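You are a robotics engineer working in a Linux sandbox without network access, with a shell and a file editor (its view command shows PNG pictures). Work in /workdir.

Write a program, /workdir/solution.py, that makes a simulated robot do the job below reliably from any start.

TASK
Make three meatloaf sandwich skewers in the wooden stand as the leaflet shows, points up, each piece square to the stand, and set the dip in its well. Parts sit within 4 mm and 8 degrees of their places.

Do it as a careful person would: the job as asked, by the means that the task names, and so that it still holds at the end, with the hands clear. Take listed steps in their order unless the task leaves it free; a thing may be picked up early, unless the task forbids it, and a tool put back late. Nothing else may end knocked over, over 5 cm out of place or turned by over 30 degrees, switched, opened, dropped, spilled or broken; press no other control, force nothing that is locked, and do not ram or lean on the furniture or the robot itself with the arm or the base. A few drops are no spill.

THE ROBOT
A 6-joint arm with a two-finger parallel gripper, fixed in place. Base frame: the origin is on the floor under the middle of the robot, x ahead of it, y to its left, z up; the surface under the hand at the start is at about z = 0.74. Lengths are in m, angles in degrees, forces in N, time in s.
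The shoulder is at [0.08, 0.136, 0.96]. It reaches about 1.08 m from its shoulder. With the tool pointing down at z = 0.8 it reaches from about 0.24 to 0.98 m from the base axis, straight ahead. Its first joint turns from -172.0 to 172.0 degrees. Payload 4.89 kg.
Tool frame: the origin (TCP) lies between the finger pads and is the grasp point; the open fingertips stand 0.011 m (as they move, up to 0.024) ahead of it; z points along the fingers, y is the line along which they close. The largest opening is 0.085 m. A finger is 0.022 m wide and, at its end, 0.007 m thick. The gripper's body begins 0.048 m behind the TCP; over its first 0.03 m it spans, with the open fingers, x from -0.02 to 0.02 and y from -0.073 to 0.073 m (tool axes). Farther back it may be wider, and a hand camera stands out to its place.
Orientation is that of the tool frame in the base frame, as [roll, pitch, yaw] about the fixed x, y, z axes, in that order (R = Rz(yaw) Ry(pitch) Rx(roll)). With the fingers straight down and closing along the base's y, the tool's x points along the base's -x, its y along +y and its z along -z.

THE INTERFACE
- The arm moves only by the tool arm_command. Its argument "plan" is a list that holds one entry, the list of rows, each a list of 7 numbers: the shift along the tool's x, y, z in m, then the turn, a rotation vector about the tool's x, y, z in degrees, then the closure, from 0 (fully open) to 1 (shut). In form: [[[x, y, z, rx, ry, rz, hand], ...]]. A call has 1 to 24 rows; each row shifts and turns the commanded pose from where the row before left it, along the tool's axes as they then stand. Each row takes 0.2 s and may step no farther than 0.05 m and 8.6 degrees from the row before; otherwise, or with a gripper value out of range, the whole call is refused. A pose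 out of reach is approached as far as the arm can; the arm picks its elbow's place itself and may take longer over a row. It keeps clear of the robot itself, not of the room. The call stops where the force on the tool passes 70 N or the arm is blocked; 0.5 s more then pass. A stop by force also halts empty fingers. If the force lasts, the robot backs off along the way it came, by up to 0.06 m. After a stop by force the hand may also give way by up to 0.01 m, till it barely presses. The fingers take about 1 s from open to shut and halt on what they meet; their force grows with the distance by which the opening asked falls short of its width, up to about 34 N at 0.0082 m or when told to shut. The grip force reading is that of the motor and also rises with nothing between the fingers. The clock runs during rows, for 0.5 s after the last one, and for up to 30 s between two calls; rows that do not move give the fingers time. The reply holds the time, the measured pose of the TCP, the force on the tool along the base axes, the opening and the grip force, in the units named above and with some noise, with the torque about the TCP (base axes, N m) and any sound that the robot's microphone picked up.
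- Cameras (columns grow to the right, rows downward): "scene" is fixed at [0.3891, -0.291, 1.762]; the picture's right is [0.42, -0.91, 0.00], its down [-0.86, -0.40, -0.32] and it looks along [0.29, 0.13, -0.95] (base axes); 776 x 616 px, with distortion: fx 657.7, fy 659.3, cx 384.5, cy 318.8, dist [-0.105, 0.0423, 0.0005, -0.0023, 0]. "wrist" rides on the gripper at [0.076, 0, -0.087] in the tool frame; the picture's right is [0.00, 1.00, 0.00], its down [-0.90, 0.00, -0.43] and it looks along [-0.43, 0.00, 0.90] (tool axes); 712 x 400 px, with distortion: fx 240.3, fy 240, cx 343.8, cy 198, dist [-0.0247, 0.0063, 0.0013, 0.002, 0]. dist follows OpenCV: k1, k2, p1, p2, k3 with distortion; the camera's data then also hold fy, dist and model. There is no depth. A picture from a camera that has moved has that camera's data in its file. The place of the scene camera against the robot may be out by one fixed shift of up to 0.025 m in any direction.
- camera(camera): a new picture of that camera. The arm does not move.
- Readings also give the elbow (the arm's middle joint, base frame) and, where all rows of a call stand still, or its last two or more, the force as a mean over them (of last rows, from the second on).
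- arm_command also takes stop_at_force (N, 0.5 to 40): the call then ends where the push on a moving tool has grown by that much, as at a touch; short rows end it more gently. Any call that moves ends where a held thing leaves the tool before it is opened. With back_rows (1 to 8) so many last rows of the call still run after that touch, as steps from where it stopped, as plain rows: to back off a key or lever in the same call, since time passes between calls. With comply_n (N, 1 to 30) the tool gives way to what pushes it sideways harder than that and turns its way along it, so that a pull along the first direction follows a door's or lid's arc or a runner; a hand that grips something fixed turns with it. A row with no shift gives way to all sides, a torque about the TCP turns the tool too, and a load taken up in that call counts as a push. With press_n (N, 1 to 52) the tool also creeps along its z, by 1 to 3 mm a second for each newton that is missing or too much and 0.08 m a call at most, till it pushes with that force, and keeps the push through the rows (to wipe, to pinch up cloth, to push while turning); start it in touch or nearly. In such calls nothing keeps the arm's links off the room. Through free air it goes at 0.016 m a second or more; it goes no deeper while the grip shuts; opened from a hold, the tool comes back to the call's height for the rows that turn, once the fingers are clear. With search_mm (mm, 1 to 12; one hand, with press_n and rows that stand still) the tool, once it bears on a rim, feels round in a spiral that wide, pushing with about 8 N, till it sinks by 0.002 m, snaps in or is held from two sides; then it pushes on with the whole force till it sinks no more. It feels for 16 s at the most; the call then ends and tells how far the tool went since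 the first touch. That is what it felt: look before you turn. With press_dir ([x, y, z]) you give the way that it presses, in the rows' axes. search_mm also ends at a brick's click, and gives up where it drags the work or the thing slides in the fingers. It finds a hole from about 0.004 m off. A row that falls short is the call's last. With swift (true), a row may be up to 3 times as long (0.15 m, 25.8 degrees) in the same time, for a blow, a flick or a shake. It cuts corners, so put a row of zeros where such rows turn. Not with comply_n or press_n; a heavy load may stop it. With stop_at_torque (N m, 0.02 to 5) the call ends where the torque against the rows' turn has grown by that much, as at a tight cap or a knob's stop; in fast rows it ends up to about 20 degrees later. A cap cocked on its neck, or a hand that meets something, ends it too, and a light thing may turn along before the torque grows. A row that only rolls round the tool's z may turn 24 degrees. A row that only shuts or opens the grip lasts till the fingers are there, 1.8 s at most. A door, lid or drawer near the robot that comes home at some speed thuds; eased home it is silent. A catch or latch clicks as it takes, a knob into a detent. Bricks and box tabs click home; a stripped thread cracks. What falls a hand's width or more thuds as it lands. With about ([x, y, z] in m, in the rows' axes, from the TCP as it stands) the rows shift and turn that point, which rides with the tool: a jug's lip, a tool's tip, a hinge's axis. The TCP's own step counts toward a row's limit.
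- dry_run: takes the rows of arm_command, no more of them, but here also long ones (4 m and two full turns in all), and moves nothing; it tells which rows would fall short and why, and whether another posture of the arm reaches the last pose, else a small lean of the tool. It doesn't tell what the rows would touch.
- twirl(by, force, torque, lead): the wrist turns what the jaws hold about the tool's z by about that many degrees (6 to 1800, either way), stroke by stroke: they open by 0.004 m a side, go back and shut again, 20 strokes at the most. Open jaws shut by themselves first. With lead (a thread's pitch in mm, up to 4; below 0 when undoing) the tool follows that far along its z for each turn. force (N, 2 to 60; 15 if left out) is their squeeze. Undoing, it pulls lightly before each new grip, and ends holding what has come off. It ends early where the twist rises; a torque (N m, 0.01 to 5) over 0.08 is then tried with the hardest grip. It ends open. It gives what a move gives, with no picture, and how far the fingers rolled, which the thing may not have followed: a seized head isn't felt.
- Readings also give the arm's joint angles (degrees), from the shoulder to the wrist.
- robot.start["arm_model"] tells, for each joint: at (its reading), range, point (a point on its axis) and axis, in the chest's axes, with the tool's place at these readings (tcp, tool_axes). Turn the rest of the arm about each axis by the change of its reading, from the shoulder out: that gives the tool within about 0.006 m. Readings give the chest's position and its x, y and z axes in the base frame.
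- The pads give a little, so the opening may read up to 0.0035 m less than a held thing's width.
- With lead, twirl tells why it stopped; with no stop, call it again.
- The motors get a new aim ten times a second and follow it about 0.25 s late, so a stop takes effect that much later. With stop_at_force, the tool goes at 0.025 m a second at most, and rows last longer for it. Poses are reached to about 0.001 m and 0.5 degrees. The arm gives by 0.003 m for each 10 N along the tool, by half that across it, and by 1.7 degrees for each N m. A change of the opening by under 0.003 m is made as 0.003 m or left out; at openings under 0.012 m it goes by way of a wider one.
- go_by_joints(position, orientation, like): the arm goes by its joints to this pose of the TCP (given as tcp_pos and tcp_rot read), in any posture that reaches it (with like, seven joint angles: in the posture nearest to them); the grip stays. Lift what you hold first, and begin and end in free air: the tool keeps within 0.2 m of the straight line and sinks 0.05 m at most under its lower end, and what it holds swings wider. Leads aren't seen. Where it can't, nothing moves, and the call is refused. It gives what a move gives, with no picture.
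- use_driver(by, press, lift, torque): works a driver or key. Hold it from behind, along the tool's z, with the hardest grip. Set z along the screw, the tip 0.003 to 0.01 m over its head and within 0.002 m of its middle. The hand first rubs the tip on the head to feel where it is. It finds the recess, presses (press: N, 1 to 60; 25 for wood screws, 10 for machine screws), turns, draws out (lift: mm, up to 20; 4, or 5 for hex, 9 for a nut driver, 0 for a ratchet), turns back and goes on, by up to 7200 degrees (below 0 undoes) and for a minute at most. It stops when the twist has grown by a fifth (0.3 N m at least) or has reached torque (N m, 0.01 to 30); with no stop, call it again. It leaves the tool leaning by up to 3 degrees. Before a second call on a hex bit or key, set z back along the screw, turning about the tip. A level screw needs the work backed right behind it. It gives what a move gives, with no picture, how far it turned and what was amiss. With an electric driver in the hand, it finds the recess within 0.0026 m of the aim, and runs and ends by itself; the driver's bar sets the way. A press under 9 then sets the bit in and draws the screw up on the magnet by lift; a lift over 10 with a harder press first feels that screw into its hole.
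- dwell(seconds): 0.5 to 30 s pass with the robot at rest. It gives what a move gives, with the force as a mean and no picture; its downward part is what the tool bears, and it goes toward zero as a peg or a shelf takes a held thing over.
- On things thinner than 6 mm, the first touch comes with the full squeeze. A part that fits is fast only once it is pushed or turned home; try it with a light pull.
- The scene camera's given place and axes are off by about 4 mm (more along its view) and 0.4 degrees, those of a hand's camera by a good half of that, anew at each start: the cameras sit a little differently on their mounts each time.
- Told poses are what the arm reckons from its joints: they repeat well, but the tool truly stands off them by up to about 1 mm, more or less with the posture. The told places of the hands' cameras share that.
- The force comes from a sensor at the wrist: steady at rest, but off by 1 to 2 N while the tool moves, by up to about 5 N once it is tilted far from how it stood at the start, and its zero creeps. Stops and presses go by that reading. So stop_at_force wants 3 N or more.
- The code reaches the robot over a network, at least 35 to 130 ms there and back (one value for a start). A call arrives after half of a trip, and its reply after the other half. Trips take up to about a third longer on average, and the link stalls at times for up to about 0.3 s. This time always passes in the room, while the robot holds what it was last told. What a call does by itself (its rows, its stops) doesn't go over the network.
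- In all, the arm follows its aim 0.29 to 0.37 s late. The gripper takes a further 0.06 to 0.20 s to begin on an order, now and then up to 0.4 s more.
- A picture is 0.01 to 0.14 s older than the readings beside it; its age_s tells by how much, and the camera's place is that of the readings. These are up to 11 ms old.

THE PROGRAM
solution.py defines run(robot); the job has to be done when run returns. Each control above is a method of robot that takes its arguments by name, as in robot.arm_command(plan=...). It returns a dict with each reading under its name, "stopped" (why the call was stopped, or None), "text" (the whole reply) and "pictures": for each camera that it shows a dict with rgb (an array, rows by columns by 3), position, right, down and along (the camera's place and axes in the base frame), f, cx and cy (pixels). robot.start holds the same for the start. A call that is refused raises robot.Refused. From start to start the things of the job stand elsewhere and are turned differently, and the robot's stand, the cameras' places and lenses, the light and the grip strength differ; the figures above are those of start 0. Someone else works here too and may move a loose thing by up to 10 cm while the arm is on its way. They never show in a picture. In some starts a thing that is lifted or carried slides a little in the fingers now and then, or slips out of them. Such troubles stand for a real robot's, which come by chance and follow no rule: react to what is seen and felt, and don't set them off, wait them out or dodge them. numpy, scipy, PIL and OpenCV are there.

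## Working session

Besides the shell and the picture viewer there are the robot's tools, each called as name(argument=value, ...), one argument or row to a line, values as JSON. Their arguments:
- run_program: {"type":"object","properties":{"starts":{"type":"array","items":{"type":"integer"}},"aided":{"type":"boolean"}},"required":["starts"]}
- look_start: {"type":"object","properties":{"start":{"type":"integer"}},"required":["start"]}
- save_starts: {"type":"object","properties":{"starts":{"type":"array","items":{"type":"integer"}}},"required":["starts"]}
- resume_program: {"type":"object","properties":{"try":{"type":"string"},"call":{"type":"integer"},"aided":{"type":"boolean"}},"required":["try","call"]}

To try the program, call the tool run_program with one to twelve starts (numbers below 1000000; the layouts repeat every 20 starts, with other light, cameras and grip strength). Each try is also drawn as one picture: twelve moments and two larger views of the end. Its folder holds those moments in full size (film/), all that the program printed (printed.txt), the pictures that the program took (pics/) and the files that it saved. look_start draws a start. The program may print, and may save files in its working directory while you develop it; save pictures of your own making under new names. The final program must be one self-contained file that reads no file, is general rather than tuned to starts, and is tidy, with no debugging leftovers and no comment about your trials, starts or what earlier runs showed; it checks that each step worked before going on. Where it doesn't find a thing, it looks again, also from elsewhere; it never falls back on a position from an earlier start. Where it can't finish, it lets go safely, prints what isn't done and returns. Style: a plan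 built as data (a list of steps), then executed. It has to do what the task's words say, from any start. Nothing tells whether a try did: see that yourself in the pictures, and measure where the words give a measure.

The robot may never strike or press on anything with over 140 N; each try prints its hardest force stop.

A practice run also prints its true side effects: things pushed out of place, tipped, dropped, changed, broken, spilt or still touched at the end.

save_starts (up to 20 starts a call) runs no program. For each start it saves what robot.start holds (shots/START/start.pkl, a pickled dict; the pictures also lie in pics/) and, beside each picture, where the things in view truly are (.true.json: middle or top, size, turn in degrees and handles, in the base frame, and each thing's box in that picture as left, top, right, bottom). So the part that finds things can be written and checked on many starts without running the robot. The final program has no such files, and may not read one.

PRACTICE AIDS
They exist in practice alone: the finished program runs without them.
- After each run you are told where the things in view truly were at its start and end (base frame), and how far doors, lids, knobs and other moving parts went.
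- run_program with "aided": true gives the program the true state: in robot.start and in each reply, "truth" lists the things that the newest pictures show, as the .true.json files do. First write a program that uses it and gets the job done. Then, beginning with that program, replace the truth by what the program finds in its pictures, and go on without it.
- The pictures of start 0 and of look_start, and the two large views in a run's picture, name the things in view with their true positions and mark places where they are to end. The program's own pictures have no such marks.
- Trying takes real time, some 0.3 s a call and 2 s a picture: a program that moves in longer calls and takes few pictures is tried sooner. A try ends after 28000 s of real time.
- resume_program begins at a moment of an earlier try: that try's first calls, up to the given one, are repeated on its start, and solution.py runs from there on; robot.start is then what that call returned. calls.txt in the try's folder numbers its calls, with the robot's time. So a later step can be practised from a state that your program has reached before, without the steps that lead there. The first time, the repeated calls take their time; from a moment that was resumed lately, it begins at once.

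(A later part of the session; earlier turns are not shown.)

View /workdir/w/b.png

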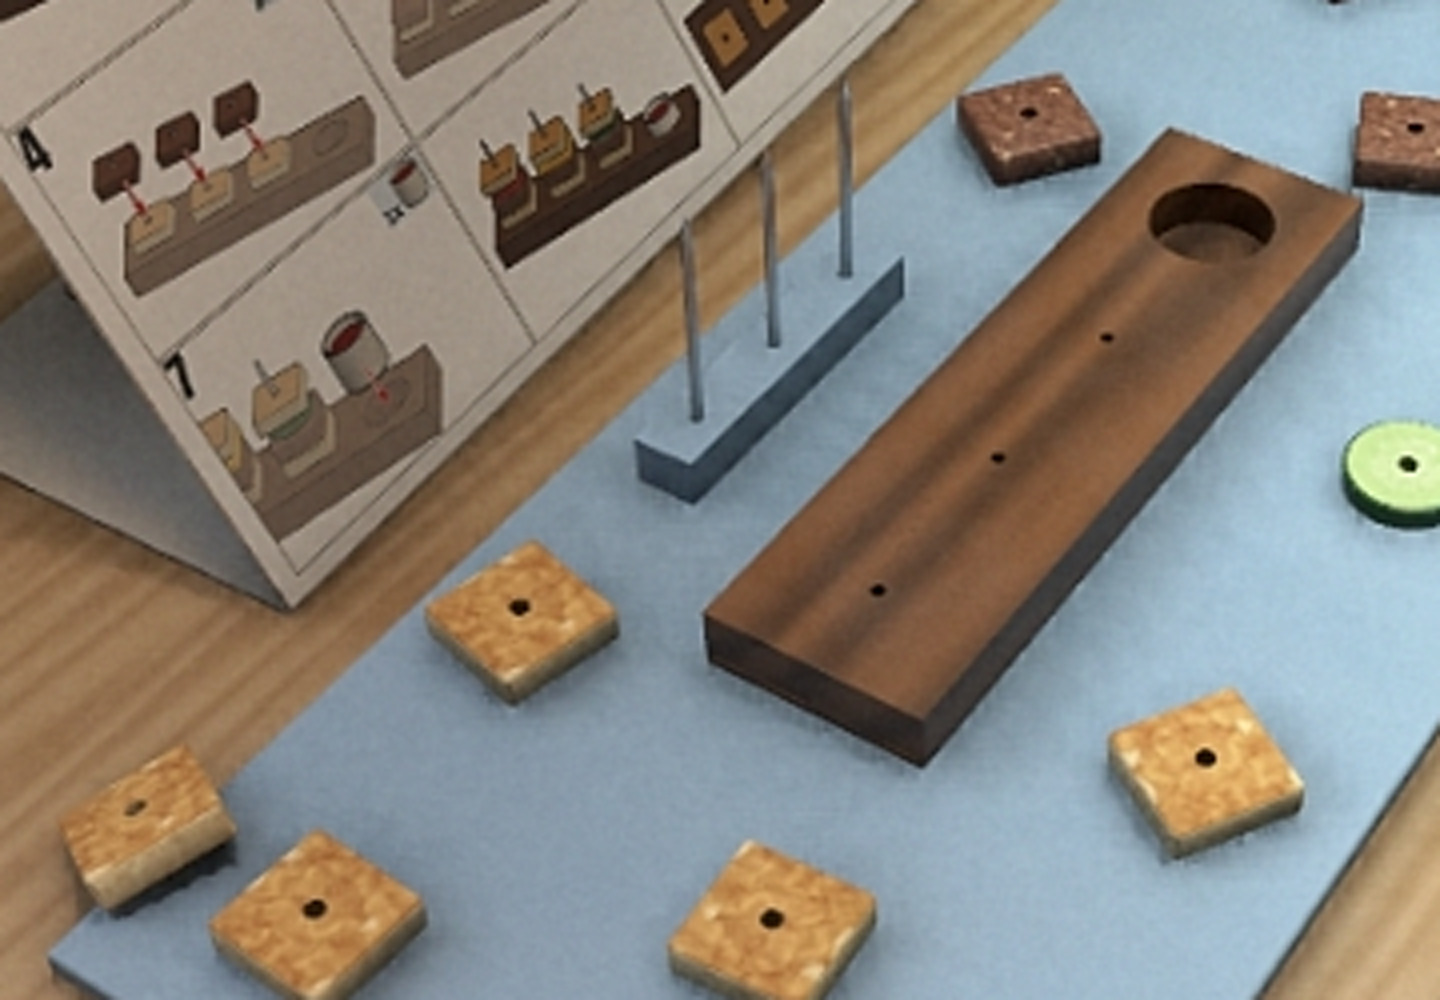

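```bash
cd /workdir; cat > w/base.py <<'E'
import numpy as np, cv2, pickle
from scipy.spatial.transform import Rotation as Rot

def rot_of(r): return Rot.from_euler('xyz', r['tcp_rot'], degrees=True).as_matrix()
def down(yaw=0., tilt=0.):
    return (Rot.from_euler('z', yaw, degrees=True)*Rot.from_euler('y', 180+tilt, degrees=True)).as_matrix()
class Arm:
    def __init__(s, robot):
        s.r=robot; s.last=robot.start; s.hand=0.
    @property
    def p(s): return np.array(s.last['tcp_pos'])
    @property
    def R(s): return rot_of(s.last)
    def rows(s,p,R,step=0.045,ang=8.,hand=None,p0=None,R0=None):
        p0=s.p if p0 is None else p0; R0=s.R if R0 is None else R0
        rv=Rot.from_matrix(R0.T@R).as_rotvec()
        n=int(max(1,np.ceil(np.linalg.norm(p-p0)/step),np.ceil(np.degrees(np.linalg.norm(rv))/ang)))
        out=[]
        for i in range(n):
            Ri=R0@Rot.from_rotvec(rv*i/n).as_matrix()
            out.append([*map(float,Ri.T@(p-p0)/n),*map(float,np.degrees(rv)/n),float(s.hand)])
        return out
    def send(s,rows,**k):
        for i in range(0,len(rows),24):
            s.last=s.r.arm_command(plan=[rows[i:i+24]],**k)
            if s.last['stopped']: print('STOP',s.last['stopped']); break
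        return s.last
    def go(s,p,R=None,step=0.045,**k):
        R=s.R if R is None else R
        s.send(s.rows(np.array(p,float),R,step),**k)
        print('go',np.round(p,4),'err',np.round((s.p-p)*1000,1),np.round(np.degrees(Rot.from_matrix(R.T@s.R).as_rotvec()),2),'t',s.last['clock'],list(s.last.get('pictures',{})))
    def grip(s,w,n=1):
        s.hand=float(np.clip(1-w/0.085,0,1))
        s.send([[0,0,0,0,0,0,s.hand]]*n)
        print('grip ask',round(w,4),'width',s.last['width'],'ff',s.last['finger_force'],'F',s.last['force'],'t',s.last['clock'])
    def pic(s,c='wrist'):
        r=s.r.camera(camera=c); return r
E
cat w/base.py > solution.py; cat >> solution.py <<'E'
def run(robot):
    a=Arm(robot)
    T=robot.start['truth']
    print(type(T), T if not isinstance(T,list) else T[0])
    a.go([0.55,-0.1,1.05],down())
    print(a.last['text']); print(a.last.keys())
    r=a.pic(); print(r['text'], r.keys())
    a.go([0.66,-0.1,0.90],down()); a.pic()
    a.go([0.66,-0.1,0.82],down()); a.pic()
    a.go([0.70,-0.077,0.88],down()); a.pic()
    a.go([0.66,-0.1,0.90],down(0,-35)); a.pic(); a.pic('scene')
    a.go([0.66,-0.1,0.90],down(0,35)); a.pic(); a.pic('scene')
    a.go([0.554,-0.021,0.85],down(-26)); a.pic()
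    a.grip(0.06,3)
    a.go([0.554,-0.021,0.778],down(-26),step=0.02); a.pic()
    for w in [0.056,0.052,0.048,0.044,0.040]:
        a.grip(w,3)
    a.pic()
    a.go([0.554,-0.021,0.85]); a.pic()
    a.go([0.554,-0.021,0.778],step=0.02)
    a.grip(0.06,3)
    a.go([0.554,-0.021,0.85]); a.pic()
    for w in [0.085,0.07,0.06,0.05,0.046,0.04,0.03,0.02,0.01,0.0]:
        a.grip(w,3)
E
```

```text
(no output)
```

run_program(
  starts=[0],
  aided=true,
)

```text
start 0: the program ran to its end; ended at 45 s after 41 calls; force stops 0; side effects: none; picture: runs/003_start0/film.png
truly, at the start (base frame, m): dip pot middle [0.753, -0.241, 0.771], turned 58.0 degrees; toast square middle [0.554, -0.021, 0.759], turned 154.0 degrees; toast square middle [0.564, 0.123, 0.759], turned 98.0 degrees; steel skewer middle [0.76, -0.032, 0.804], turned -90.0 degrees; meatloaf square middle [0.567, -0.383, 0.76], turned 43.0 degrees; tomato slice middle [0.501, -0.298, 0.757], turned -113.0 degrees; toast square middle [0.778, 0.036, 0.759], turned -39.0 degrees; toast square middle [0.68, 0.237, 0.759], turned -94.0 degrees; steel skewer middle [0.76, -0.077, 0.804], turned -90.0 degrees; meatloaf square middle [0.564, -0.106, 0.76], turned 68.0 degrees; cheese square middle [0.778, -0.449, 0.757], turned -13.0 degrees; toast square middle [0.648, 0.132, 0.759], turned 4.0 degrees; toast square middle [0.775, 0.201, 0.759], turned -30.0 degrees; steel skewer middle [0.76, -0.122, 0.804], turned -90.0 degrees; meatloaf square middle [0.668, -0.494, 0.748], turned 48.0 degrees; cucumber slice middle [0.707, -0.318, 0.757], turned -122.0 degrees
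truly, at the end (base frame, m): dip pot middle [0.753, -0.241, 0.771], turned 58.0 degrees; toast square middle [0.554, -0.021, 0.759], turned 154.0 degrees; toast square middle [0.564, 0.123, 0.759], turned 98.0 degrees; steel skewer middle [0.76, -0.032, 0.804], turned -90.0 degrees; meatloaf square middle [0.567, -0.383, 0.76], turned 43.0 degrees; tomato slice middle [0.501, -0.298, 0.757], turned -113.0 degrees; toast square middle [0.778, 0.036, 0.759], turned -39.0 degrees; toast square middle [0.68, 0.237, 0.759], turned -94.0 degrees; steel skewer middle [0.76, -0.077, 0.804], turned -90.0 degrees; meatloaf square middle [0.564, -0.106, 0.76], turned 68.0 degrees; cheese square middle [0.778, -0.449, 0.757], turned -13.0 degrees; toast square middle [0.648, 0.132, 0.759], turned 4.0 degrees; toast square middle [0.775, 0.201, 0.759], turned -30.0 degrees; steel skewer middle [0.76, -0.122, 0.804], turned -90.0 degrees; meatloaf square middle [0.668, -0.494, 0.748], turned 48.0 degrees; cucumber slice middle [0.707, -0.318, 0.757], turned -122.0 degrees
 err [ 0.  -0.5  0.2] [-0.2  0.   0. ] t 1.6 []
clock: 1.6
tcp_pos: [0.55, -0.1005, 1.0502]
tcp_rot: [179.8, 0.0, 180.0]
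force: [0.0, -0.1, 0.1]
wrist_torque: [0.0, -0.01, -0.01]
width: 0.0853
finger_force: 0.1
joint angles: [-27.2, 0.2, 0.0, 103.5, 103.6, 89.8, -27.2]
elbow: [0.0642, 0.0059, 1.385]
joints allow a turn about the tool's z of: [200.0, -140.0]
chest position: [-0.0003, -0.0001, 0.96]
chest axes: [[1.0, -0.0001, 0.0], [0.0001, 1.0, 0.0], [0.0, 0.0, 1.0]]
dict_keys(['stopped', 'text', 'clock', 'tcp_pos', 'tcp_rot', 'force', 'wrist_torque', 'width', 'finger_force', 'joint angles', 'elbow', "joints allow a turn about the tool's z of", 'chest position', 'chest axes', 'truth', 'pictures'])
taken dict_keys(['stopped', 'text', 'taken', 'truth', 'pictures'])
go [ 0.66 -0.1   0.9 ] err [-0.3 -0.3  0. ] [-0.   0.2 -0. ] t 3.3 []
go [ 0.66 -0.1   0.82] err [ 0.3 -0.8  0.1] [ 0.1 -0.3  0. ] t 4.5 []
go [ 0.7   -0.077  0.88 ] err [-0.3  1.2 -0.2] [ 0.1  0.1 -0. ] t 5.6 []
go [ 0.66 -0.1   0.9 ] err [0.9 0.2 0.1] [-0.04 -0.1   0.08] t 7.4 []
go [ 0.66 -0.1   0.9 ] err [-0.8 -0.2  0.8] [ 0.16 -0.1  -0.08] t 10.0 []
go [ 0.554 -0.021  0.85 ] err [ 0.2 -0.1  0.1] [ 0.2  0.1 -0.1] t 12.1 []
grip ask 0.06 width 0.0603 ff 0.1 F [0.4, -0.2, 0.1] t 13.8
go [ 0.554 -0.021  0.778] err [ 0.7  0.3 -0.2] [-0.2  0.1  0.3] t 15.3 []
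grip ask 0.056 width 0.0563 ff 0.1 F [-0.2, 0.4, 0.4] t 16.9
grip ask 0.052 width 0.0525 ff 0.0 F [0.1, 0.0, 0.5] t 18.4
grip ask 0.048 width 0.0484 ff 0.1 F [-0.2, 0.0, 0.4] t 19.9
grip ask 0.044 width 0.0452 ff 2.5 F [0.2, 0.3, 0.7] t 21.4
grip ask 0.04 width 0.0432 ff 12.6 F [0.1, 0.0, 1.0] t 23.3
go [ 0.554 -0.021  0.85 ] err [-0.3  0.  -0.9] [0. 0. 0.] t 24.5 []
go [ 0.554 -0.021  0.778] err [-0.1 -0.2  0.3] [0. 0. 0.] t 26.0 []
grip ask 0.06 width 0.06 ff 0.0 F [0.1, -0.2, 0.3] t 27.7
go [ 0.554 -0.021  0.85 ] err [0.5 0.6 0.3] [0. 0. 0.] t 28.8 []
grip ask 0.085 width 0.0853 ff 0.0 F [0.2, 0.1, -0.2] t 30.6
grip ask 0.07 width 0.0699 ff 0.1 F [0.3, -0.1, -0.3] t 32.3
grip ask 0.06 width 0.06 ff 0.0 F [0.4, -0.2, -0.1] t 34.0
grip ask 0.05 width 0.0499 ff 0.0 F [0.1, -0.2, -0.2] t 35.5
grip ask 0.046 width 0.0461 ff 0.1 F [0.6, 0.0, -0.1] t 36.8
grip ask 0.04 width 0.04 ff 0.1 F [0.2, -0.1, -0.2] t 38.3
grip ask 0.03 width 0.0299 ff 0.0 F [0.3, -0.1, -0.4] t 40.0
grip ask 0.02 width 0.02 ff 0.0 F [0.2, -0.2, -0.1] t 41.7
grip ask 0.01 width 0.0099 ff 0.1 F [0.4, -0.4, -0.2] t 43.4
grip ask 0.0 width 0.0 ff 25.7 F [0.5, -0.3, 0.0] t 44.9
```

```bash
cd /workdir; ls runs/003_start0 runs/003_start0/pics runs/003_start0/film; head -c 600 runs/003_start0/printed.txt; cat runs/003_start0/calls.txt | head -8; cat > w/mont.py <<'E'
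import sys,cv2,numpy as np
# usage: mont.py out cols scale files...
out,cols,sc=sys.argv[1],int(sys.argv[2]),float(sys.argv[3]); fs=sys.argv[4:]
ims=[]
for f in fs:
    i=cv2.imread(f); i=cv2.resize(i,None,fx=sc,fy=sc,interpolation=cv2.INTER_AREA if sc<1 else cv2.INTER_CUBIC)
    cv2.putText(i,f.split('/')[-1],(4,14),0,0.5,(0,255,0),1); ims.append(i)
h=max(i.shape[0] for i in ims); w=max(i.shape[1] for i in ims)
rows=(len(ims)+cols-1)//cols
M=np.zeros((rows*h,cols*w,3),np.uint8)
for k,i in enumerate(ims): M[k//cols*h:k//cols*h+i.shape[0],k%cols*w:k%cols*w+i.shape[1]]=i
cv2.imwrite(out,M)
E
python3 w/mont.py w/a.png 2 1 $(ls runs/003_start0/pics/*wrist.png | tail -n +2 | head -12)
```

```text
runs/003_start0:
calls.txt
film
film.png
pics
printed.txt
solution.py

runs/003_start0/film:
00_0s.png
01_6s.png
02_8s.png
03_8s.png
04_10s.png
05_15s.png
06_21s.png
07_28s.png
08_34s.png
09_34s.png
10_40s.png
11_45s.png

runs/003_start0/pics:
000_scene.json
000_scene.png
000_wrist.json
000_wrist.png
002_wrist.json
002_wrist.png
004_wrist.json
004_wrist.png
006_wrist.json
006_wrist.png
009_wrist.json
009_wrist.png
011_wrist.json
011_wrist.png
012_scene.json
012_scene.png
014_wrist.json
014_wrist.png
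015_scene.json
015_scene.png
017_wrist.json
017_wrist.png
021_wrist.json
021_wrist.png
028_wrist.json
028_wrist.png
030_wrist.json
030_wrist.png
035_wrist.json
035_wrist.png
<class 'list'> {'name': 'dip pot', 'centre': [0.753, -0.241, 0.771], 'size': [0.045, 0.045, 0.038], 'yaw': 58.0, 'tilt': 0, 'foot_top_z': [0.752, 0.79]}
go [ 0.55 -0.1   1.05] err [ 0.  -0.5  0.2] [-0.2  0.   0. ] t 1.6 []
clock: 1.6
tcp_pos: [0.55, -0.1005, 1.0502]
tcp_rot: [179.8, 0.0, 180.0]
force: [0.0, -0.1, 0.1]
wrist_torque: [0.0, -0.01, -0.01]
width: 0.0853
finger_force: 0.1
joint angles: [-27.2, 0.2, 0.0, 103.5, 103.6, 89.8, -27.2]
elbow: [0.0642, 0.0059, 1.385]
joints allow a turn about the tool's z of: [200.0, -140.0]
chest position: [-0.0003, -0.0001, 0.96]
chest axes: [[1.0, -0.001 1.6 s arm_command
2 1.6 s camera
3 3.3 s arm_command
4 3.4 s camera
5 4.5 s arm_command
6 4.5 s camera
7 5.6 s arm_command
8 5.7 s camera
```

View /workdir/w/a.png

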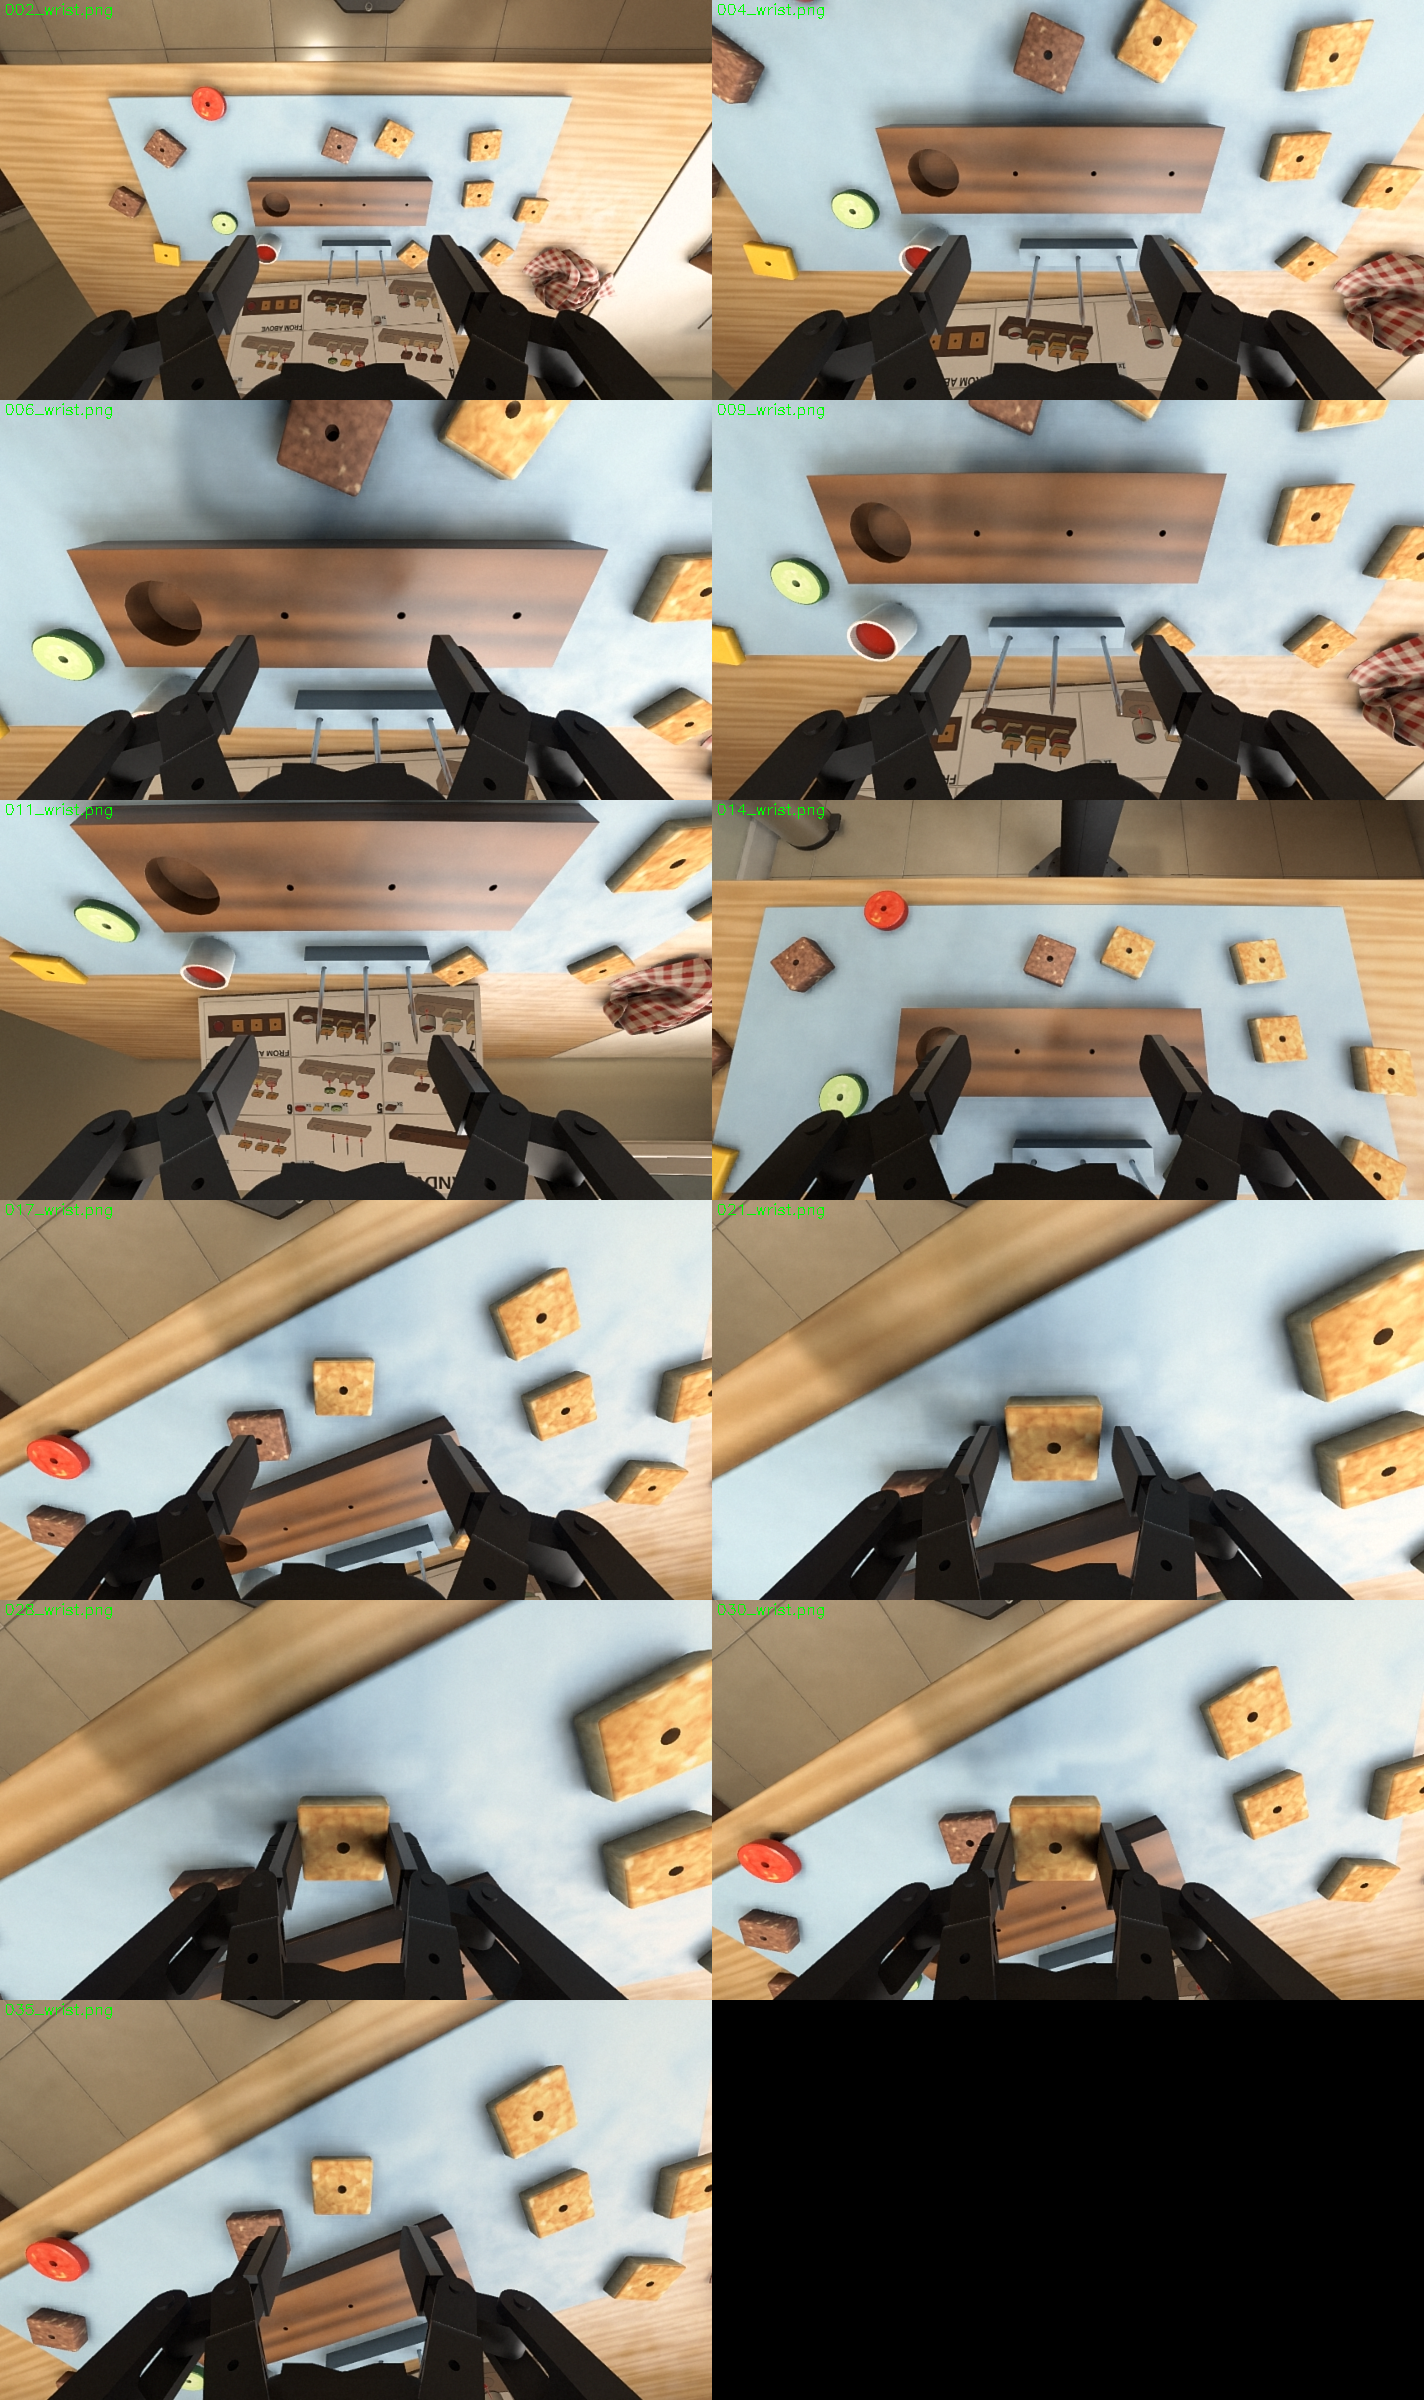

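```bash
cd /workdir; cat runs/003_start0/pics/006_wrist.json; echo; cat > w/geo.py <<'E'
import json,cv2,numpy as np
from scipy.optimize import least_squares
from scipy.spatial.transform import Rotation as Rot
def load(f):
    j=json.load(open(f+'.json')); j['im']=cv2.imread(f+'.png')[:,:,::-1].copy()
    j['R']=np.array([j['right'],j['down'],j['along']]).T; j['p']=np.array(j['position'])
    j['K']=np.array([[j['f'],0,j['cx']],[0,j['fy'],j['cy']],[0,0,1]]); j['D']=np.array(j['dist'],float); return j
def proj(j,P,e=np.zeros(6)):
    R=j['R']@Rot.from_rotvec(e[3:]).as_matrix(); p=j['p']+j['R']@e[:3]
    X=(np.atleast_2d(P)-p)@R
    return cv2.projectPoints(X,np.zeros(3),np.zeros(3),j['K'],j['D'])[0][:,0]
def blob(j,uv,r=8):
    g=j['im'].astype(float).max(2); u,v=np.round(uv).astype(int)
    for it in range(2):
        w=g[v-r:v+r+1,u-r:u+r+1]; bg=np.median(w); m=np.clip((bg*0.7-w)/(bg*0.4),0,1)
        if m.sum()<2: return None
        yy,xx=np.mgrid[-r:r+1,-r:r+1]; c=np.array([u+(m*xx).sum()/m.sum(),v+(m*yy).sum()/m.sum()]); u,v=np.round(c).astype(int)
    return c,m.sum()
if __name__=='__main__':
    d='runs/003_start0/pics/'
    V={n:load(d+n+'_wrist') for n in ['002','004','006','009','011','014','017']}
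    obs={'002':[(321,204),(364,204),(407,204)],'004':[(303,173),(381,173),(459,173)],'006':[(284,215),(401,215),(516,215)],'009':[(264,133),(357,133),(450,133)],'011':[(290,87),(391,87),(493,87)],'014':[(305,251),(380,251),None],'017':[(286,328),(351,306),(424,282)]}
    O=[]
    for n,l in obs.items():
        for k,uv in enumerate(l):
            if uv: 
                b=blob(V[n],uv); O.append((n,k,b[0],b[1]))
    def res(x,cal=True):
        e=x[:6] if cal else np.zeros(6)
        return np.concatenate([proj(V[n],x[6+3*k:9+3*k],e)[0]-c for n,k,c,_ in O]+[x[:3]/0.003*0.2,x[3:6]/0.005*0.2])
    x0=np.r_[np.zeros(6),.66,-.15,.775,.66,-.08,.775,.66,0,.775]
    for cal in(False,True):
        s=least_squares(res,x0,args=(cal,),x_scale=0.001); print(np.round(s.x[:3]*1000,2),np.round(np.degrees(s.x[3:6]),2),np.round(s.x[6:].reshape(3,3),4),np.sqrt(np.mean(s.fun**2)))
    e=s.x[:6]; z=s.x[8::3].mean()
    def back(j,uv,z):
        n=cv2.undistortPoints(np.array([[uv]],float),j['K'],j['D'])[0,0]
        R=j['R']@Rot.from_rotvec(e[3:]).as_matrix(); p=j['p']+j['R']@e[:3]
        r=R@np.r_[n,1]; return p+r*(z-p[2])/r[2]
    for uv in [(67,149),(608,149),(552,267),(127,267),(125,205),(203,222)]: print(uv,back(V['006'],uv,z).round(4))
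    for uv in [(109,97),(572,97)]: print(uv,back(V['002'],uv,.752).round(4))
    # ortho
    j=V['006']; xs=np.arange(0.6,0.8,0.00025); ys=np.arange(0.06,-0.28,-0.00025)
    P=np.stack(np.broadcast_arrays(xs[::-1,None],ys[None],z),-1)
    uv=proj(j,P.reshape(-1,3),e).reshape(*P.shape[:2],2).astype(np.float32)
    cv2.imwrite('w/a.png',cv2.remap(j['im'],uv[...,0],uv[...,1],cv2.INTER_CUBIC)[:,:,::-1])
E
python3 w/geo.py
```

```text
{"position": [0.5843, -0.1005, 0.9064], "right": [0.0002, 1.0, -0.0026], "down": [0.8999, 0.0009, 0.4361], "along": [0.4361, -0.0024, -0.8999], "f": 240.3, "cx": 343.8, "cy": 198.0, "fy": 240.0, "dist": [-0.0247, 0.0063, 0.0013, 0.002, 0], "model": "radial", "age_s": 0.037}
[0. 0. 0.] [0. 0. 0.] [[ 0.6591 -0.1384  0.776 ]
 [ 0.659  -0.0658  0.7761]
 [ 0.6613  0.0102  0.7715]] 1.0071714304147978
[2.4  4.18 3.21] [0.05 0.5  0.26] [[ 0.6627 -0.1336  0.7779]
 [ 0.6628 -0.0622  0.7782]
 [ 0.6653  0.0131  0.7737]] 0.6086273628401421
(67, 149) [ 0.6208 -0.2499  0.7766]
(608, 149) [0.6218 0.049  0.7766]
(552, 267) [0.7063 0.0496 0.7766]
(127, 267) [ 0.7047 -0.2496  0.7766]
(125, 205) [ 0.6557 -0.2312  0.7766]
(203, 222) [ 0.6681 -0.1859  0.7766]
(109, 97) [ 0.4931 -0.4443  0.752 ]
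(572, 97) [0.4953 0.2495 0.752 ]
```

View /workdir/w/a.png

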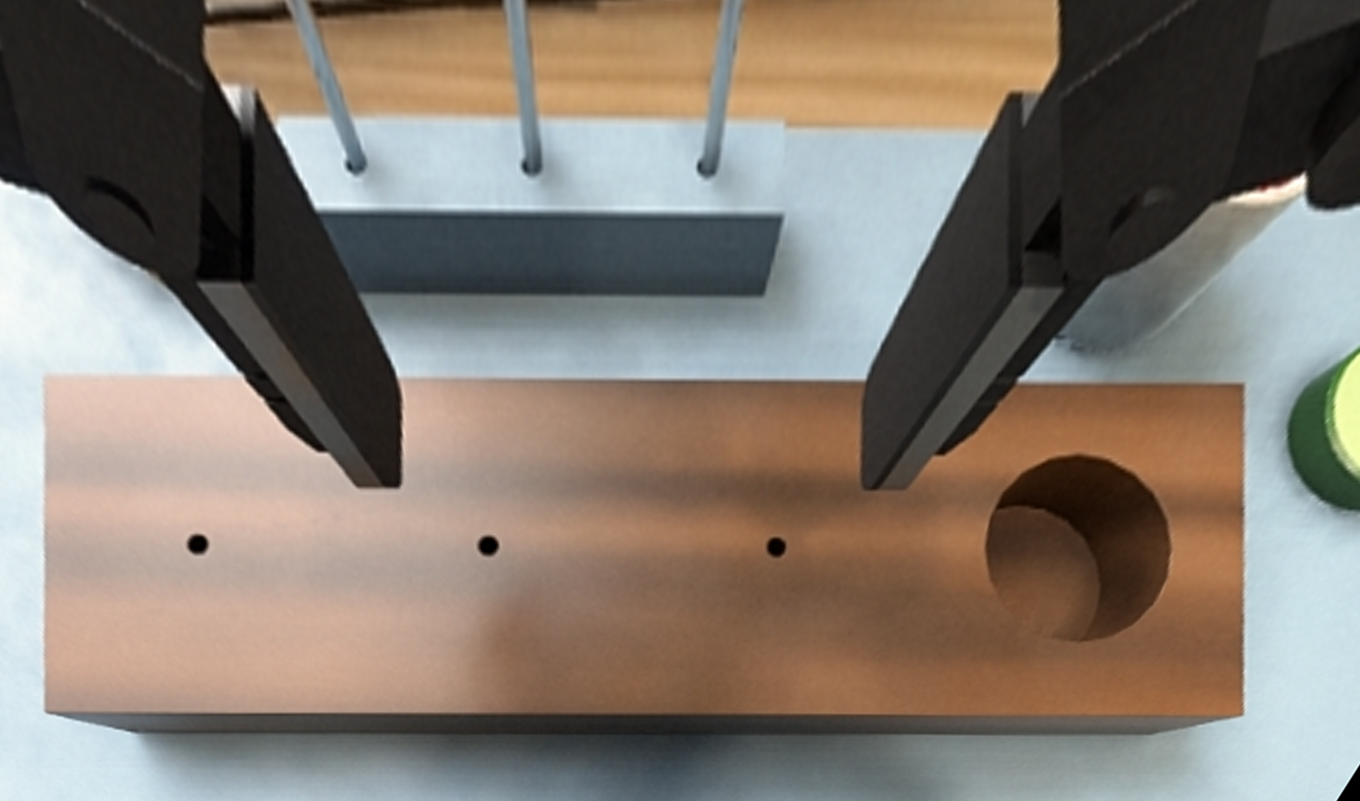

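```bash
cd /workdir; cat w/base.py > solution.py; cat >> solution.py <<'E'
from scipy.optimize import least_squares
def cam(r):
    j=dict(r['pictures']['wrist']); j['R']=np.array([j['right'],j['down'],j['along']]).T; j['p']=np.array(j['position'])
    j['K']=np.array([[j['f'],0,j['cx']],[0,j['fy'],j['cy']],[0,0,1]]); j['D']=np.array(j['dist'],float); return j
def proj(j,P,e=np.zeros(6)):
    R=j['R']@Rot.from_rotvec(e[3:]).as_matrix(); p=j['p']+j['R']@e[:3]
    X=(np.atleast_2d(P)-p)@R
    return cv2.projectPoints(X,np.zeros(3),np.zeros(3),j['K'],j['D'])[0][:,0]
def blob(j,uv,r=12):
    g=j['rgb'].astype(float).max(2); u,v=np.round(uv).astype(int)
    for it in range(3):
        w=g[v-r:v+r+1,u-r:u+r+1]; bg=np.median(w); m=np.clip((bg*0.6-w)/(bg*0.3),0,1)
        yy,xx=np.mgrid[-r:r+1,-r:r+1]; c=np.array([u+(m*xx).sum()/m.sum(),v+(m*yy).sum()/m.sum()]); u,v=np.round(c).astype(int); r=7
    return c
def run(robot):
    a=Arm(robot)
    def settle(n=2):
        a.send([[0,0,0,0,0,0,a.hand]]*n)
    def fine(p,R):
        a.go(p,R); settle(); print('   settled',np.round((a.p-p)*1000,1),np.round(np.degrees(Rot.from_matrix(R.T@a.R).as_rotvec()),2))
    H=np.array([[.66,-.138,.777],[.66,-.066,.777],[.66,.006,.777]])
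    O=[];V=[]
    for p,R in [([.66,-.066,.9],down()),([.67,-.066,.83],down()),([.66,-.066,.9],down(0,-25)),([.70,-.066,.89],down(0,25)),([.67,0.0,.9],down(40,0)),([.67,-0.13,.9],down(-40,0))]:
        fine(np.array(p),R); j=cam(a.pic()); V.append(j)
        for k in range(3): O.append((j,k,blob(j,proj(j,H[k])[0])))
    def res(x):
        return np.concatenate([proj(j,x[6+3*k:9+3*k],x[:6])[0]-c for j,k,c in O]+[x[:3]/0.003*0.2,x[3:6]/0.005*0.2])
    s=least_squares(res,np.r_[np.zeros(6),H.ravel()],x_scale=0.001,loss='soft_l1',f_scale=.5)
    print(np.round(s.x[:3]*1000,2),np.round(np.degrees(s.x[3:6]),2),np.round(s.x[6:].reshape(3,3),4),np.round(s.fun,2))
    H=s.x[6:].reshape(3,3)
    for k,y in enumerate([-.122,-.077,-.032]):
        a.grip(0.02,3)
        fine(np.array([.76,y,.89]),down()); a.pic()
        fine(np.array([.76,y,.825]),down()); a.pic()
        a.grip(0.0,4); a.pic()
        a.go([.76,y,.825+.035],down(),step=0.01); a.pic()
        p=np.array([H[k,0],H[k,1],.825+.028])
        a.go(p+[0,0,.007],down()); fine(p,down()); fine(p,down()); a.pic(); print(a.last['truth'] and [t for t in a.last['truth'] if 'skew' in t['name']])
        r=a.send(a.rows(p-[0,0,.03],down(),step=0.003),stop_at_force=4); print(r['text']); a.pic()
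        if a.p[2]>.825+.018:
            r=a.send([[0,0,0,0,0,0,a.hand]]*3,press_n=8,search_mm=3); print(r['text']); a.pic()
        a.grip(0.02,3)
        a.go(a.p+[0,0,.06]); r=a.pic(); print([t for t in r['truth'] if 'skew' in t['name']])
    a.pic('scene')
E
```

```text
(no output)
```

run_program(
  starts=[0],
  aided=true,
)

```text
start 0: the program ran to its end; ended at 101 s after 87 calls; force stops 0; side effects: none; picture: runs/004_start0/film.png
truly, at the start (base frame, m): dip pot middle [0.753, -0.241, 0.771], turned 58.0 degrees; toast square middle [0.554, -0.021, 0.759], turned 154.0 degrees; toast square middle [0.564, 0.123, 0.759], turned 98.0 degrees; steel skewer middle [0.76, -0.032, 0.804], turned -90.0 degrees; meatloaf square middle [0.567, -0.383, 0.76], turned 43.0 degrees; tomato slice middle [0.501, -0.298, 0.757], turned -113.0 degrees; toast square middle [0.778, 0.036, 0.759], turned -39.0 degrees; toast square middle [0.68, 0.237, 0.759], turned -94.0 degrees; steel skewer middle [0.76, -0.077, 0.804], turned -90.0 degrees; meatloaf square middle [0.564, -0.106, 0.76], turned 68.0 degrees; cheese square middle [0.778, -0.449, 0.757], turned -13.0 degrees; toast square middle [0.648, 0.132, 0.759], turned 4.0 degrees; toast square middle [0.775, 0.201, 0.759], turned -30.0 degrees; steel skewer middle [0.76, -0.122, 0.804], turned -90.0 degrees; meatloaf square middle [0.668, -0.494, 0.748], turned 48.0 degrees; cucumber slice middle [0.707, -0.318, 0.757], turned -122.0 degrees
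truly, at the end (base frame, m): dip pot middle [0.753, -0.241, 0.771], turned 58.0 degrees; toast square middle [0.554, -0.021, 0.759], turned 154.0 degrees; toast square middle [0.564, 0.123, 0.759], turned 98.0 degrees; steel skewer middle [0.661, 0.007, 0.808], turned -90.0 degrees; meatloaf square middle [0.567, -0.383, 0.76], turned 43.0 degrees; tomato slice middle [0.501, -0.298, 0.757], turned -113.0 degrees; toast square middle [0.778, 0.036, 0.759], turned -39.0 degrees; toast square middle [0.68, 0.237, 0.759], turned -94.0 degrees; steel skewer middle [0.661, -0.065, 0.808], turned -90.0 degrees; meatloaf square middle [0.564, -0.106, 0.76], turned 68.0 degrees; cheese square middle [0.778, -0.449, 0.757], turned -13.0 degrees; toast square middle [0.648, 0.132, 0.759], turned 4.0 degrees; toast square middle [0.775, 0.201, 0.759], turned -30.0 degrees; steel skewer middle [0.661, -0.137, 0.808], turned -95.0 degrees; meatloaf square middle [0.668, -0.494, 0.748], turned 48.0 degrees; cucumber slice middle [0.707, -0.318, 0.757], turned -122.0 degrees
0, 'foot_top_z': [0.756, 0.861]}]
grip ask 0.02 width 0.02 ff 0.0 F [0.2, -0.2, -0.1] t 81.8
go [ 0.76  -0.032  0.89 ] err [ 0.   0.9 -1. ] [ 0.4  0.5 -0.1] t 83.2 []
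   settled [-0.1  0.7 -0.8] [ 0.3  0.3 -0.1]
go [ 0.76  -0.032  0.825] err [ 0.1 -0.5 -0.1] [ 0.1 -0.2 -0.1] t 85.4 []
   settled [-0.1 -0.5 -0.1] [ 0.1 -0.2 -0.1]
grip ask 0.0 width 0.0043 ff 29.9 F [0.1, 2.5, 0.0] t 88.7
go [ 0.76  -0.032  0.86 ] err [ 0.3 -0.6  0. ] [ 0.1 -0.2 -0.1] t 90.3 []
go [0.6607 0.0066 0.86  ] err [-0.3 -0.2  0.2] [ 0.3  0.1 -0.1] t 91.7 []
go [0.6607 0.0066 0.853 ] err [0.8 0.  0.4] [-0.2  0.3  0.4] t 92.6 []
   settled [0.7 0.  0.3] [-0.2  0.3  0.4]
go [0.6607 0.0066 0.853 ] err [-0.5  0.  -0.1] [ 0.1 -0.3 -0.1] t 94.6 []
   settled [-0.6  0.1 -0.1] [ 0.1 -0.3 -0.1]
[{'name': 'steel skewer', 'centre': [0.661, 0.007, 0.832], 'size': [0.004, 0.004, 0.105], 'yaw': -90.0, 'tilt': 0, 'foot_top_z': [0.78, 0.885]}, {'name': 'steel skewer', 'centre': [0.661, -0.065, 0.808], 'size': [0.004, 0.004, 0.105], 'yaw': -90.0, 'tilt': 0, 'foot_top_z': [0.756, 0.861]}, {'name': 'steel skewer', 'centre': [0.661, -0.137, 0.808], 'size': [0.004, 0.004, 0.105], 'yaw': -95.0, 'tilt': 0, 'foot_top_z': [0.756, 0.861]}]
STOP stopped in row 10: the force on the tool changed by as much as was asked; the commanded pose now lies on the row's line, as far along as the tool got
clock: 98.3
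tcp_pos: [0.6603, 0.0067, 0.8289]
tcp_rot: [-179.9, 0.3, -179.9]
force: [0.5, -0.4, 1.0]
wrist_torque: [0.06, 0.03, 0.02]
width: 0.0043
finger_force: 30.3
joint angles: [-12.3, 27.5, 0.0, 105.3, 133.2, 90.0, -12.4]
elbow: [0.253, -0.0351, 1.3368]
joints allow a turn about the tool's z of: [180.0, -160.0]
chest position: [-0.0003, -0.0001, 0.96]
chest axes: [[1.0, 0.0, 0.0], [0.0, 1.0, 0.0], [0.0, 0.0, 1.0]]
stopped in row 10: the force on the tool changed by as much as was asked; the commanded pose now lies on the row's line, as far along as the tool got
grip ask 0.02 width 0.02 ff 0.0 F [0.0, -0.3, 0.4] t 99.9
go [0.6608 0.0067 0.8891] err [-0.5  0.3 -0.5] [0. 0. 0.] t 101.0 []
[{'name': 'steel skewer', 'centre': [0.661, 0.007, 0.808], 'size': [0.004, 0.004, 0.105], 'yaw': -90.0, 'tilt': 0, 'foot_top_z': [0.756, 0.861]}, {'name': 'steel skewer', 'centre': [0.661, -0.065, 0.808], 'size': [0.004, 0.004, 0.105], 'yaw': -90.0, 'tilt': 0, 'foot_top_z': [0.756, 0.861]}, {'name': 'steel skewer', 'centre': [0.661, -0.137, 0.808], 'size': [0.004, 0.004, 0.105], 'yaw': -95.0, 'tilt': 0, 'foot_top_z': [0.756, 0.861]}]
```

```bash
cd /workdir; grep -v "^chest\|^elbow\|^joint\|^\[{" runs/004_start0/printed.txt | cut -c1-170 | head -62; ls runs/004_start0/pics/*.png | xargs -n1 basename | tr '\n' ' '; cat runs/004_start0/calls.txt | tail -3
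```

```text
go [ 0.66  -0.066  0.9  ] err [0.  0.  0.2] [-0.1  0.2  0. ] t 1.8 []
   settled [0.  0.1 0.2] [0. 0. 0.]
go [ 0.67  -0.066  0.83 ] err [-0.2  0.1 -0.2] [0.  0.1 0. ] t 4.1 []
   settled [-0.4  0.  -0.2] [0. 0. 0.]
go [ 0.66  -0.066  0.9  ] err [0.7 0.1 0.3] [0.1 0.  0. ] t 6.8 []
   settled [0.7 0.1 0.3] [0.04 0.   0.09]
go [ 0.7   -0.066  0.89 ] err [ 0.1 -0.2 -0.2] [0.02 0.   0.18] t 10.2 []
   settled [ 0.  -0.1  0. ] [0.02 0.1  0.18]
go [0.67 0.   0.9 ] err [-0.3  0.2  0.4] [-0.1 -0.2 -0.4] t 13.3 []
   settled [-0.2 -0.1  0.3] [-0.1 -0.2 -0.3]
go [ 0.67 -0.13  0.9 ] err [-0.5  0.1  0. ] [-0.2 -0.   0.3] t 17.4 []
   settled [-0.6  0.2 -0.1] [-0.1 -0.1  0.3]
[0.19 0.77 2.66] [-0.06  0.13  0.18] [[ 0.6604 -0.1375  0.7756]
 [ 0.6605 -0.0654  0.7757]
 [ 0.6607  0.0066  0.776 ]] [-0.02  0.17  0.03  0.21  0.04  0.23 -0.01 -0.05 -0.07 -0.04 -0.11  0.01
  0.07 -0.14  0.13 -0.14  0.15 -0.1   0.23 -0.12  0.05 -0.23 -0.02 -0.2
 -0.2  -0.01 -0.1   0.13  0.02  0.08 -0.01  0.07 -0.07  0.11 -0.03  0.07
  0.01  0.05  0.18 -0.04  0.09  0.12]
grip ask 0.02 width 0.0203 ff 0.0 F [0.2, 0.7, 0.1] t 21.0
go [ 0.76  -0.122  0.89 ] err [ 0.4  0.1 -1.3] [-0.1  0.1 -0.2] t 22.9 []
   settled [ 0.4  0.1 -1. ] [-0.1  0.  -0.2]
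go [ 0.76  -0.122  0.825] err [-0.9  0.1  0.3] [ 0.3 -0.  -0.2] t 25.2 []
   settled [-0.9  0.3  0.5] [ 0.3 -0.  -0.2]
grip ask 0.0 width 0.0043 ff 30.0 F [0.5, 2.7, 0.3] t 28.5
go [ 0.76  -0.122  0.86 ] err [ 0.6 -1.4  0.2] [ 0.3 -0.  -0.2] t 30.3 []
go [ 0.6604 -0.1375  0.86  ] err [0.3 0.7 0.2] [-0.1  0.1  0.2] t 31.6 []
go [ 0.6604 -0.1375  0.853 ] err [-0.8  0.4 -0.2] [-0.1  0.1  0.2] t 32.5 []
   settled [-0.8  0.5 -0.2] [-0.1  0.1  0.2]
go [ 0.6604 -0.1375  0.853 ] err [ 0.5 -0.1 -0.3] [-0.1  0.1  0.2] t 34.5 []
   settled [ 0.5 -0.1 -0.3] [-0.1  0.1  0.2]
STOP stopped in row 4: the force on the tool changed by as much as was asked; the commanded pose now lies on the row's line, as far along as the tool got
clock: 37.1
tcp_pos: [0.6601, -0.1375, 0.8473]
tcp_rot: [-179.7, 0.0, -179.7]
force: [0.4, 0.3, -0.3]
wrist_torque: [0.03, 0.08, 0.02]
width: 0.0043
finger_force: 30.3
stopped in row 4: the force on the tool changed by as much as was asked; the commanded pose now lies on the row's line, as far along as the tool got
clock: 55.9
tcp_pos: [0.6629, -0.1366, 0.8277]
tcp_rot: [-179.6, 0.0, 179.3]
force: [-4.2, -0.1, 8.3]
mean force: [-0.26, -0.43, 7.38]
wrist_torque: [-0.06, 0.14, 0.01]
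width: 0.0043
finger_force: 30.1
the tool went since the first touch: [0.0021, 0.0015, -0.0016]
grip ask 0.02 width 0.02 ff 0.1 F [0.0, -0.3, 0.3] t 58.5
go [ 0.6628 -0.1367  0.8878] err [ 1.2  0.  -3.7] [-0.   -0.01 -0.9 ] t 59.6 []
grip ask 0.02 width 0.02 ff 0.1 F [0.2, 0.0, 0.1] t 61.0
go [ 0.76  -0.077  0.89 ] err [ 0.  -0.1  0.9] [ 0.   0.3 -0.1] t 62.2 []
   settled [-0.1 -0.1  0.8] [-0.1  0.1 -0.1]
go [ 0.76  -0.077  0.825] err [ 0.2 -0.2 -0.5] [-0.1  0.2 -0.1] t 64.5 []
   settled [ 0.2 -0.2 -0.2] [-0.1  0.1 -0.1]
grip ask 0.0 width 0.0043 ff 30.4 F [0.4, 2.3, 0.6] t 67.8
go [ 0.76  -0.077  0.86 ] err [-0.7 -0.4 -0.3] [ 0.1 -0.1 -0.1] t 69.4 []
go [ 0.6605 -0.0654  0.86  ] err [ 0.6 -0.1  0.3] [ 0.1 -0.1 -0.1] t 70.7 []
go [ 0.6605 -0.0654  0.853 ] err [-0.6  0.6 -0.2] [ 0.1 -0.1 -0.1] t 71.7 []
   settled [-0.5  0.5 -0.2] [ 0.1 -0.1 -0.1]
go [ 0.6605 -0.0654  0.853 ] err [-0.2 -0.6  0. ] [ 0.1 -0.1 -0.1] t 73.7 []
   settled [-0.2 -0.6  0. ] [ 0.1 -0.1 -0.1]
000_scene.png 000_wrist.png 003_wrist.png 007_wrist.png 010_wrist.png 014_wrist.png 017_wrist.png 021_wrist.png 026_wrist.png 029_wrist.png 032_wrist.png 034_wrist.png 041_wrist.png 043_wrist.png 046_wrist.png 049_wrist.png 054_wrist.png 057_wrist.png 060_wrist.png 062_wrist.png 069_wrist.png 071_wrist.png 075_wrist.png 079_wrist.png 083_wrist.png 085_wrist.png 087_wrist.png 094_wrist.png 097_wrist.png 100_wrist.png 101_scene.png 85 101.0 s arm_command
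86 101.0 s camera
87 101.1 s camera
```

```bash
cd /workdir; d=runs/004_start0/pics; python3 - <<'E'
import cv2,numpy as np
d='runs/004_start0/pics/'
ims=[]
for n in ['026','032','034','041','043','049']:
    i=cv2.imread(d+n+'_wrist.png')[80:380,230:470]; i=cv2.resize(i,None,fx=2,fy=2,interpolation=cv2.INTER_CUBIC); cv2.putText(i,n,(4,14),0,0.5,(0,255,0),1); ims.append(i)
cv2.imwrite('w/a.png',np.vstack([np.hstack(ims[:3]),np.hstack(ims[3:])]))
E
```

```text
(no output)
```

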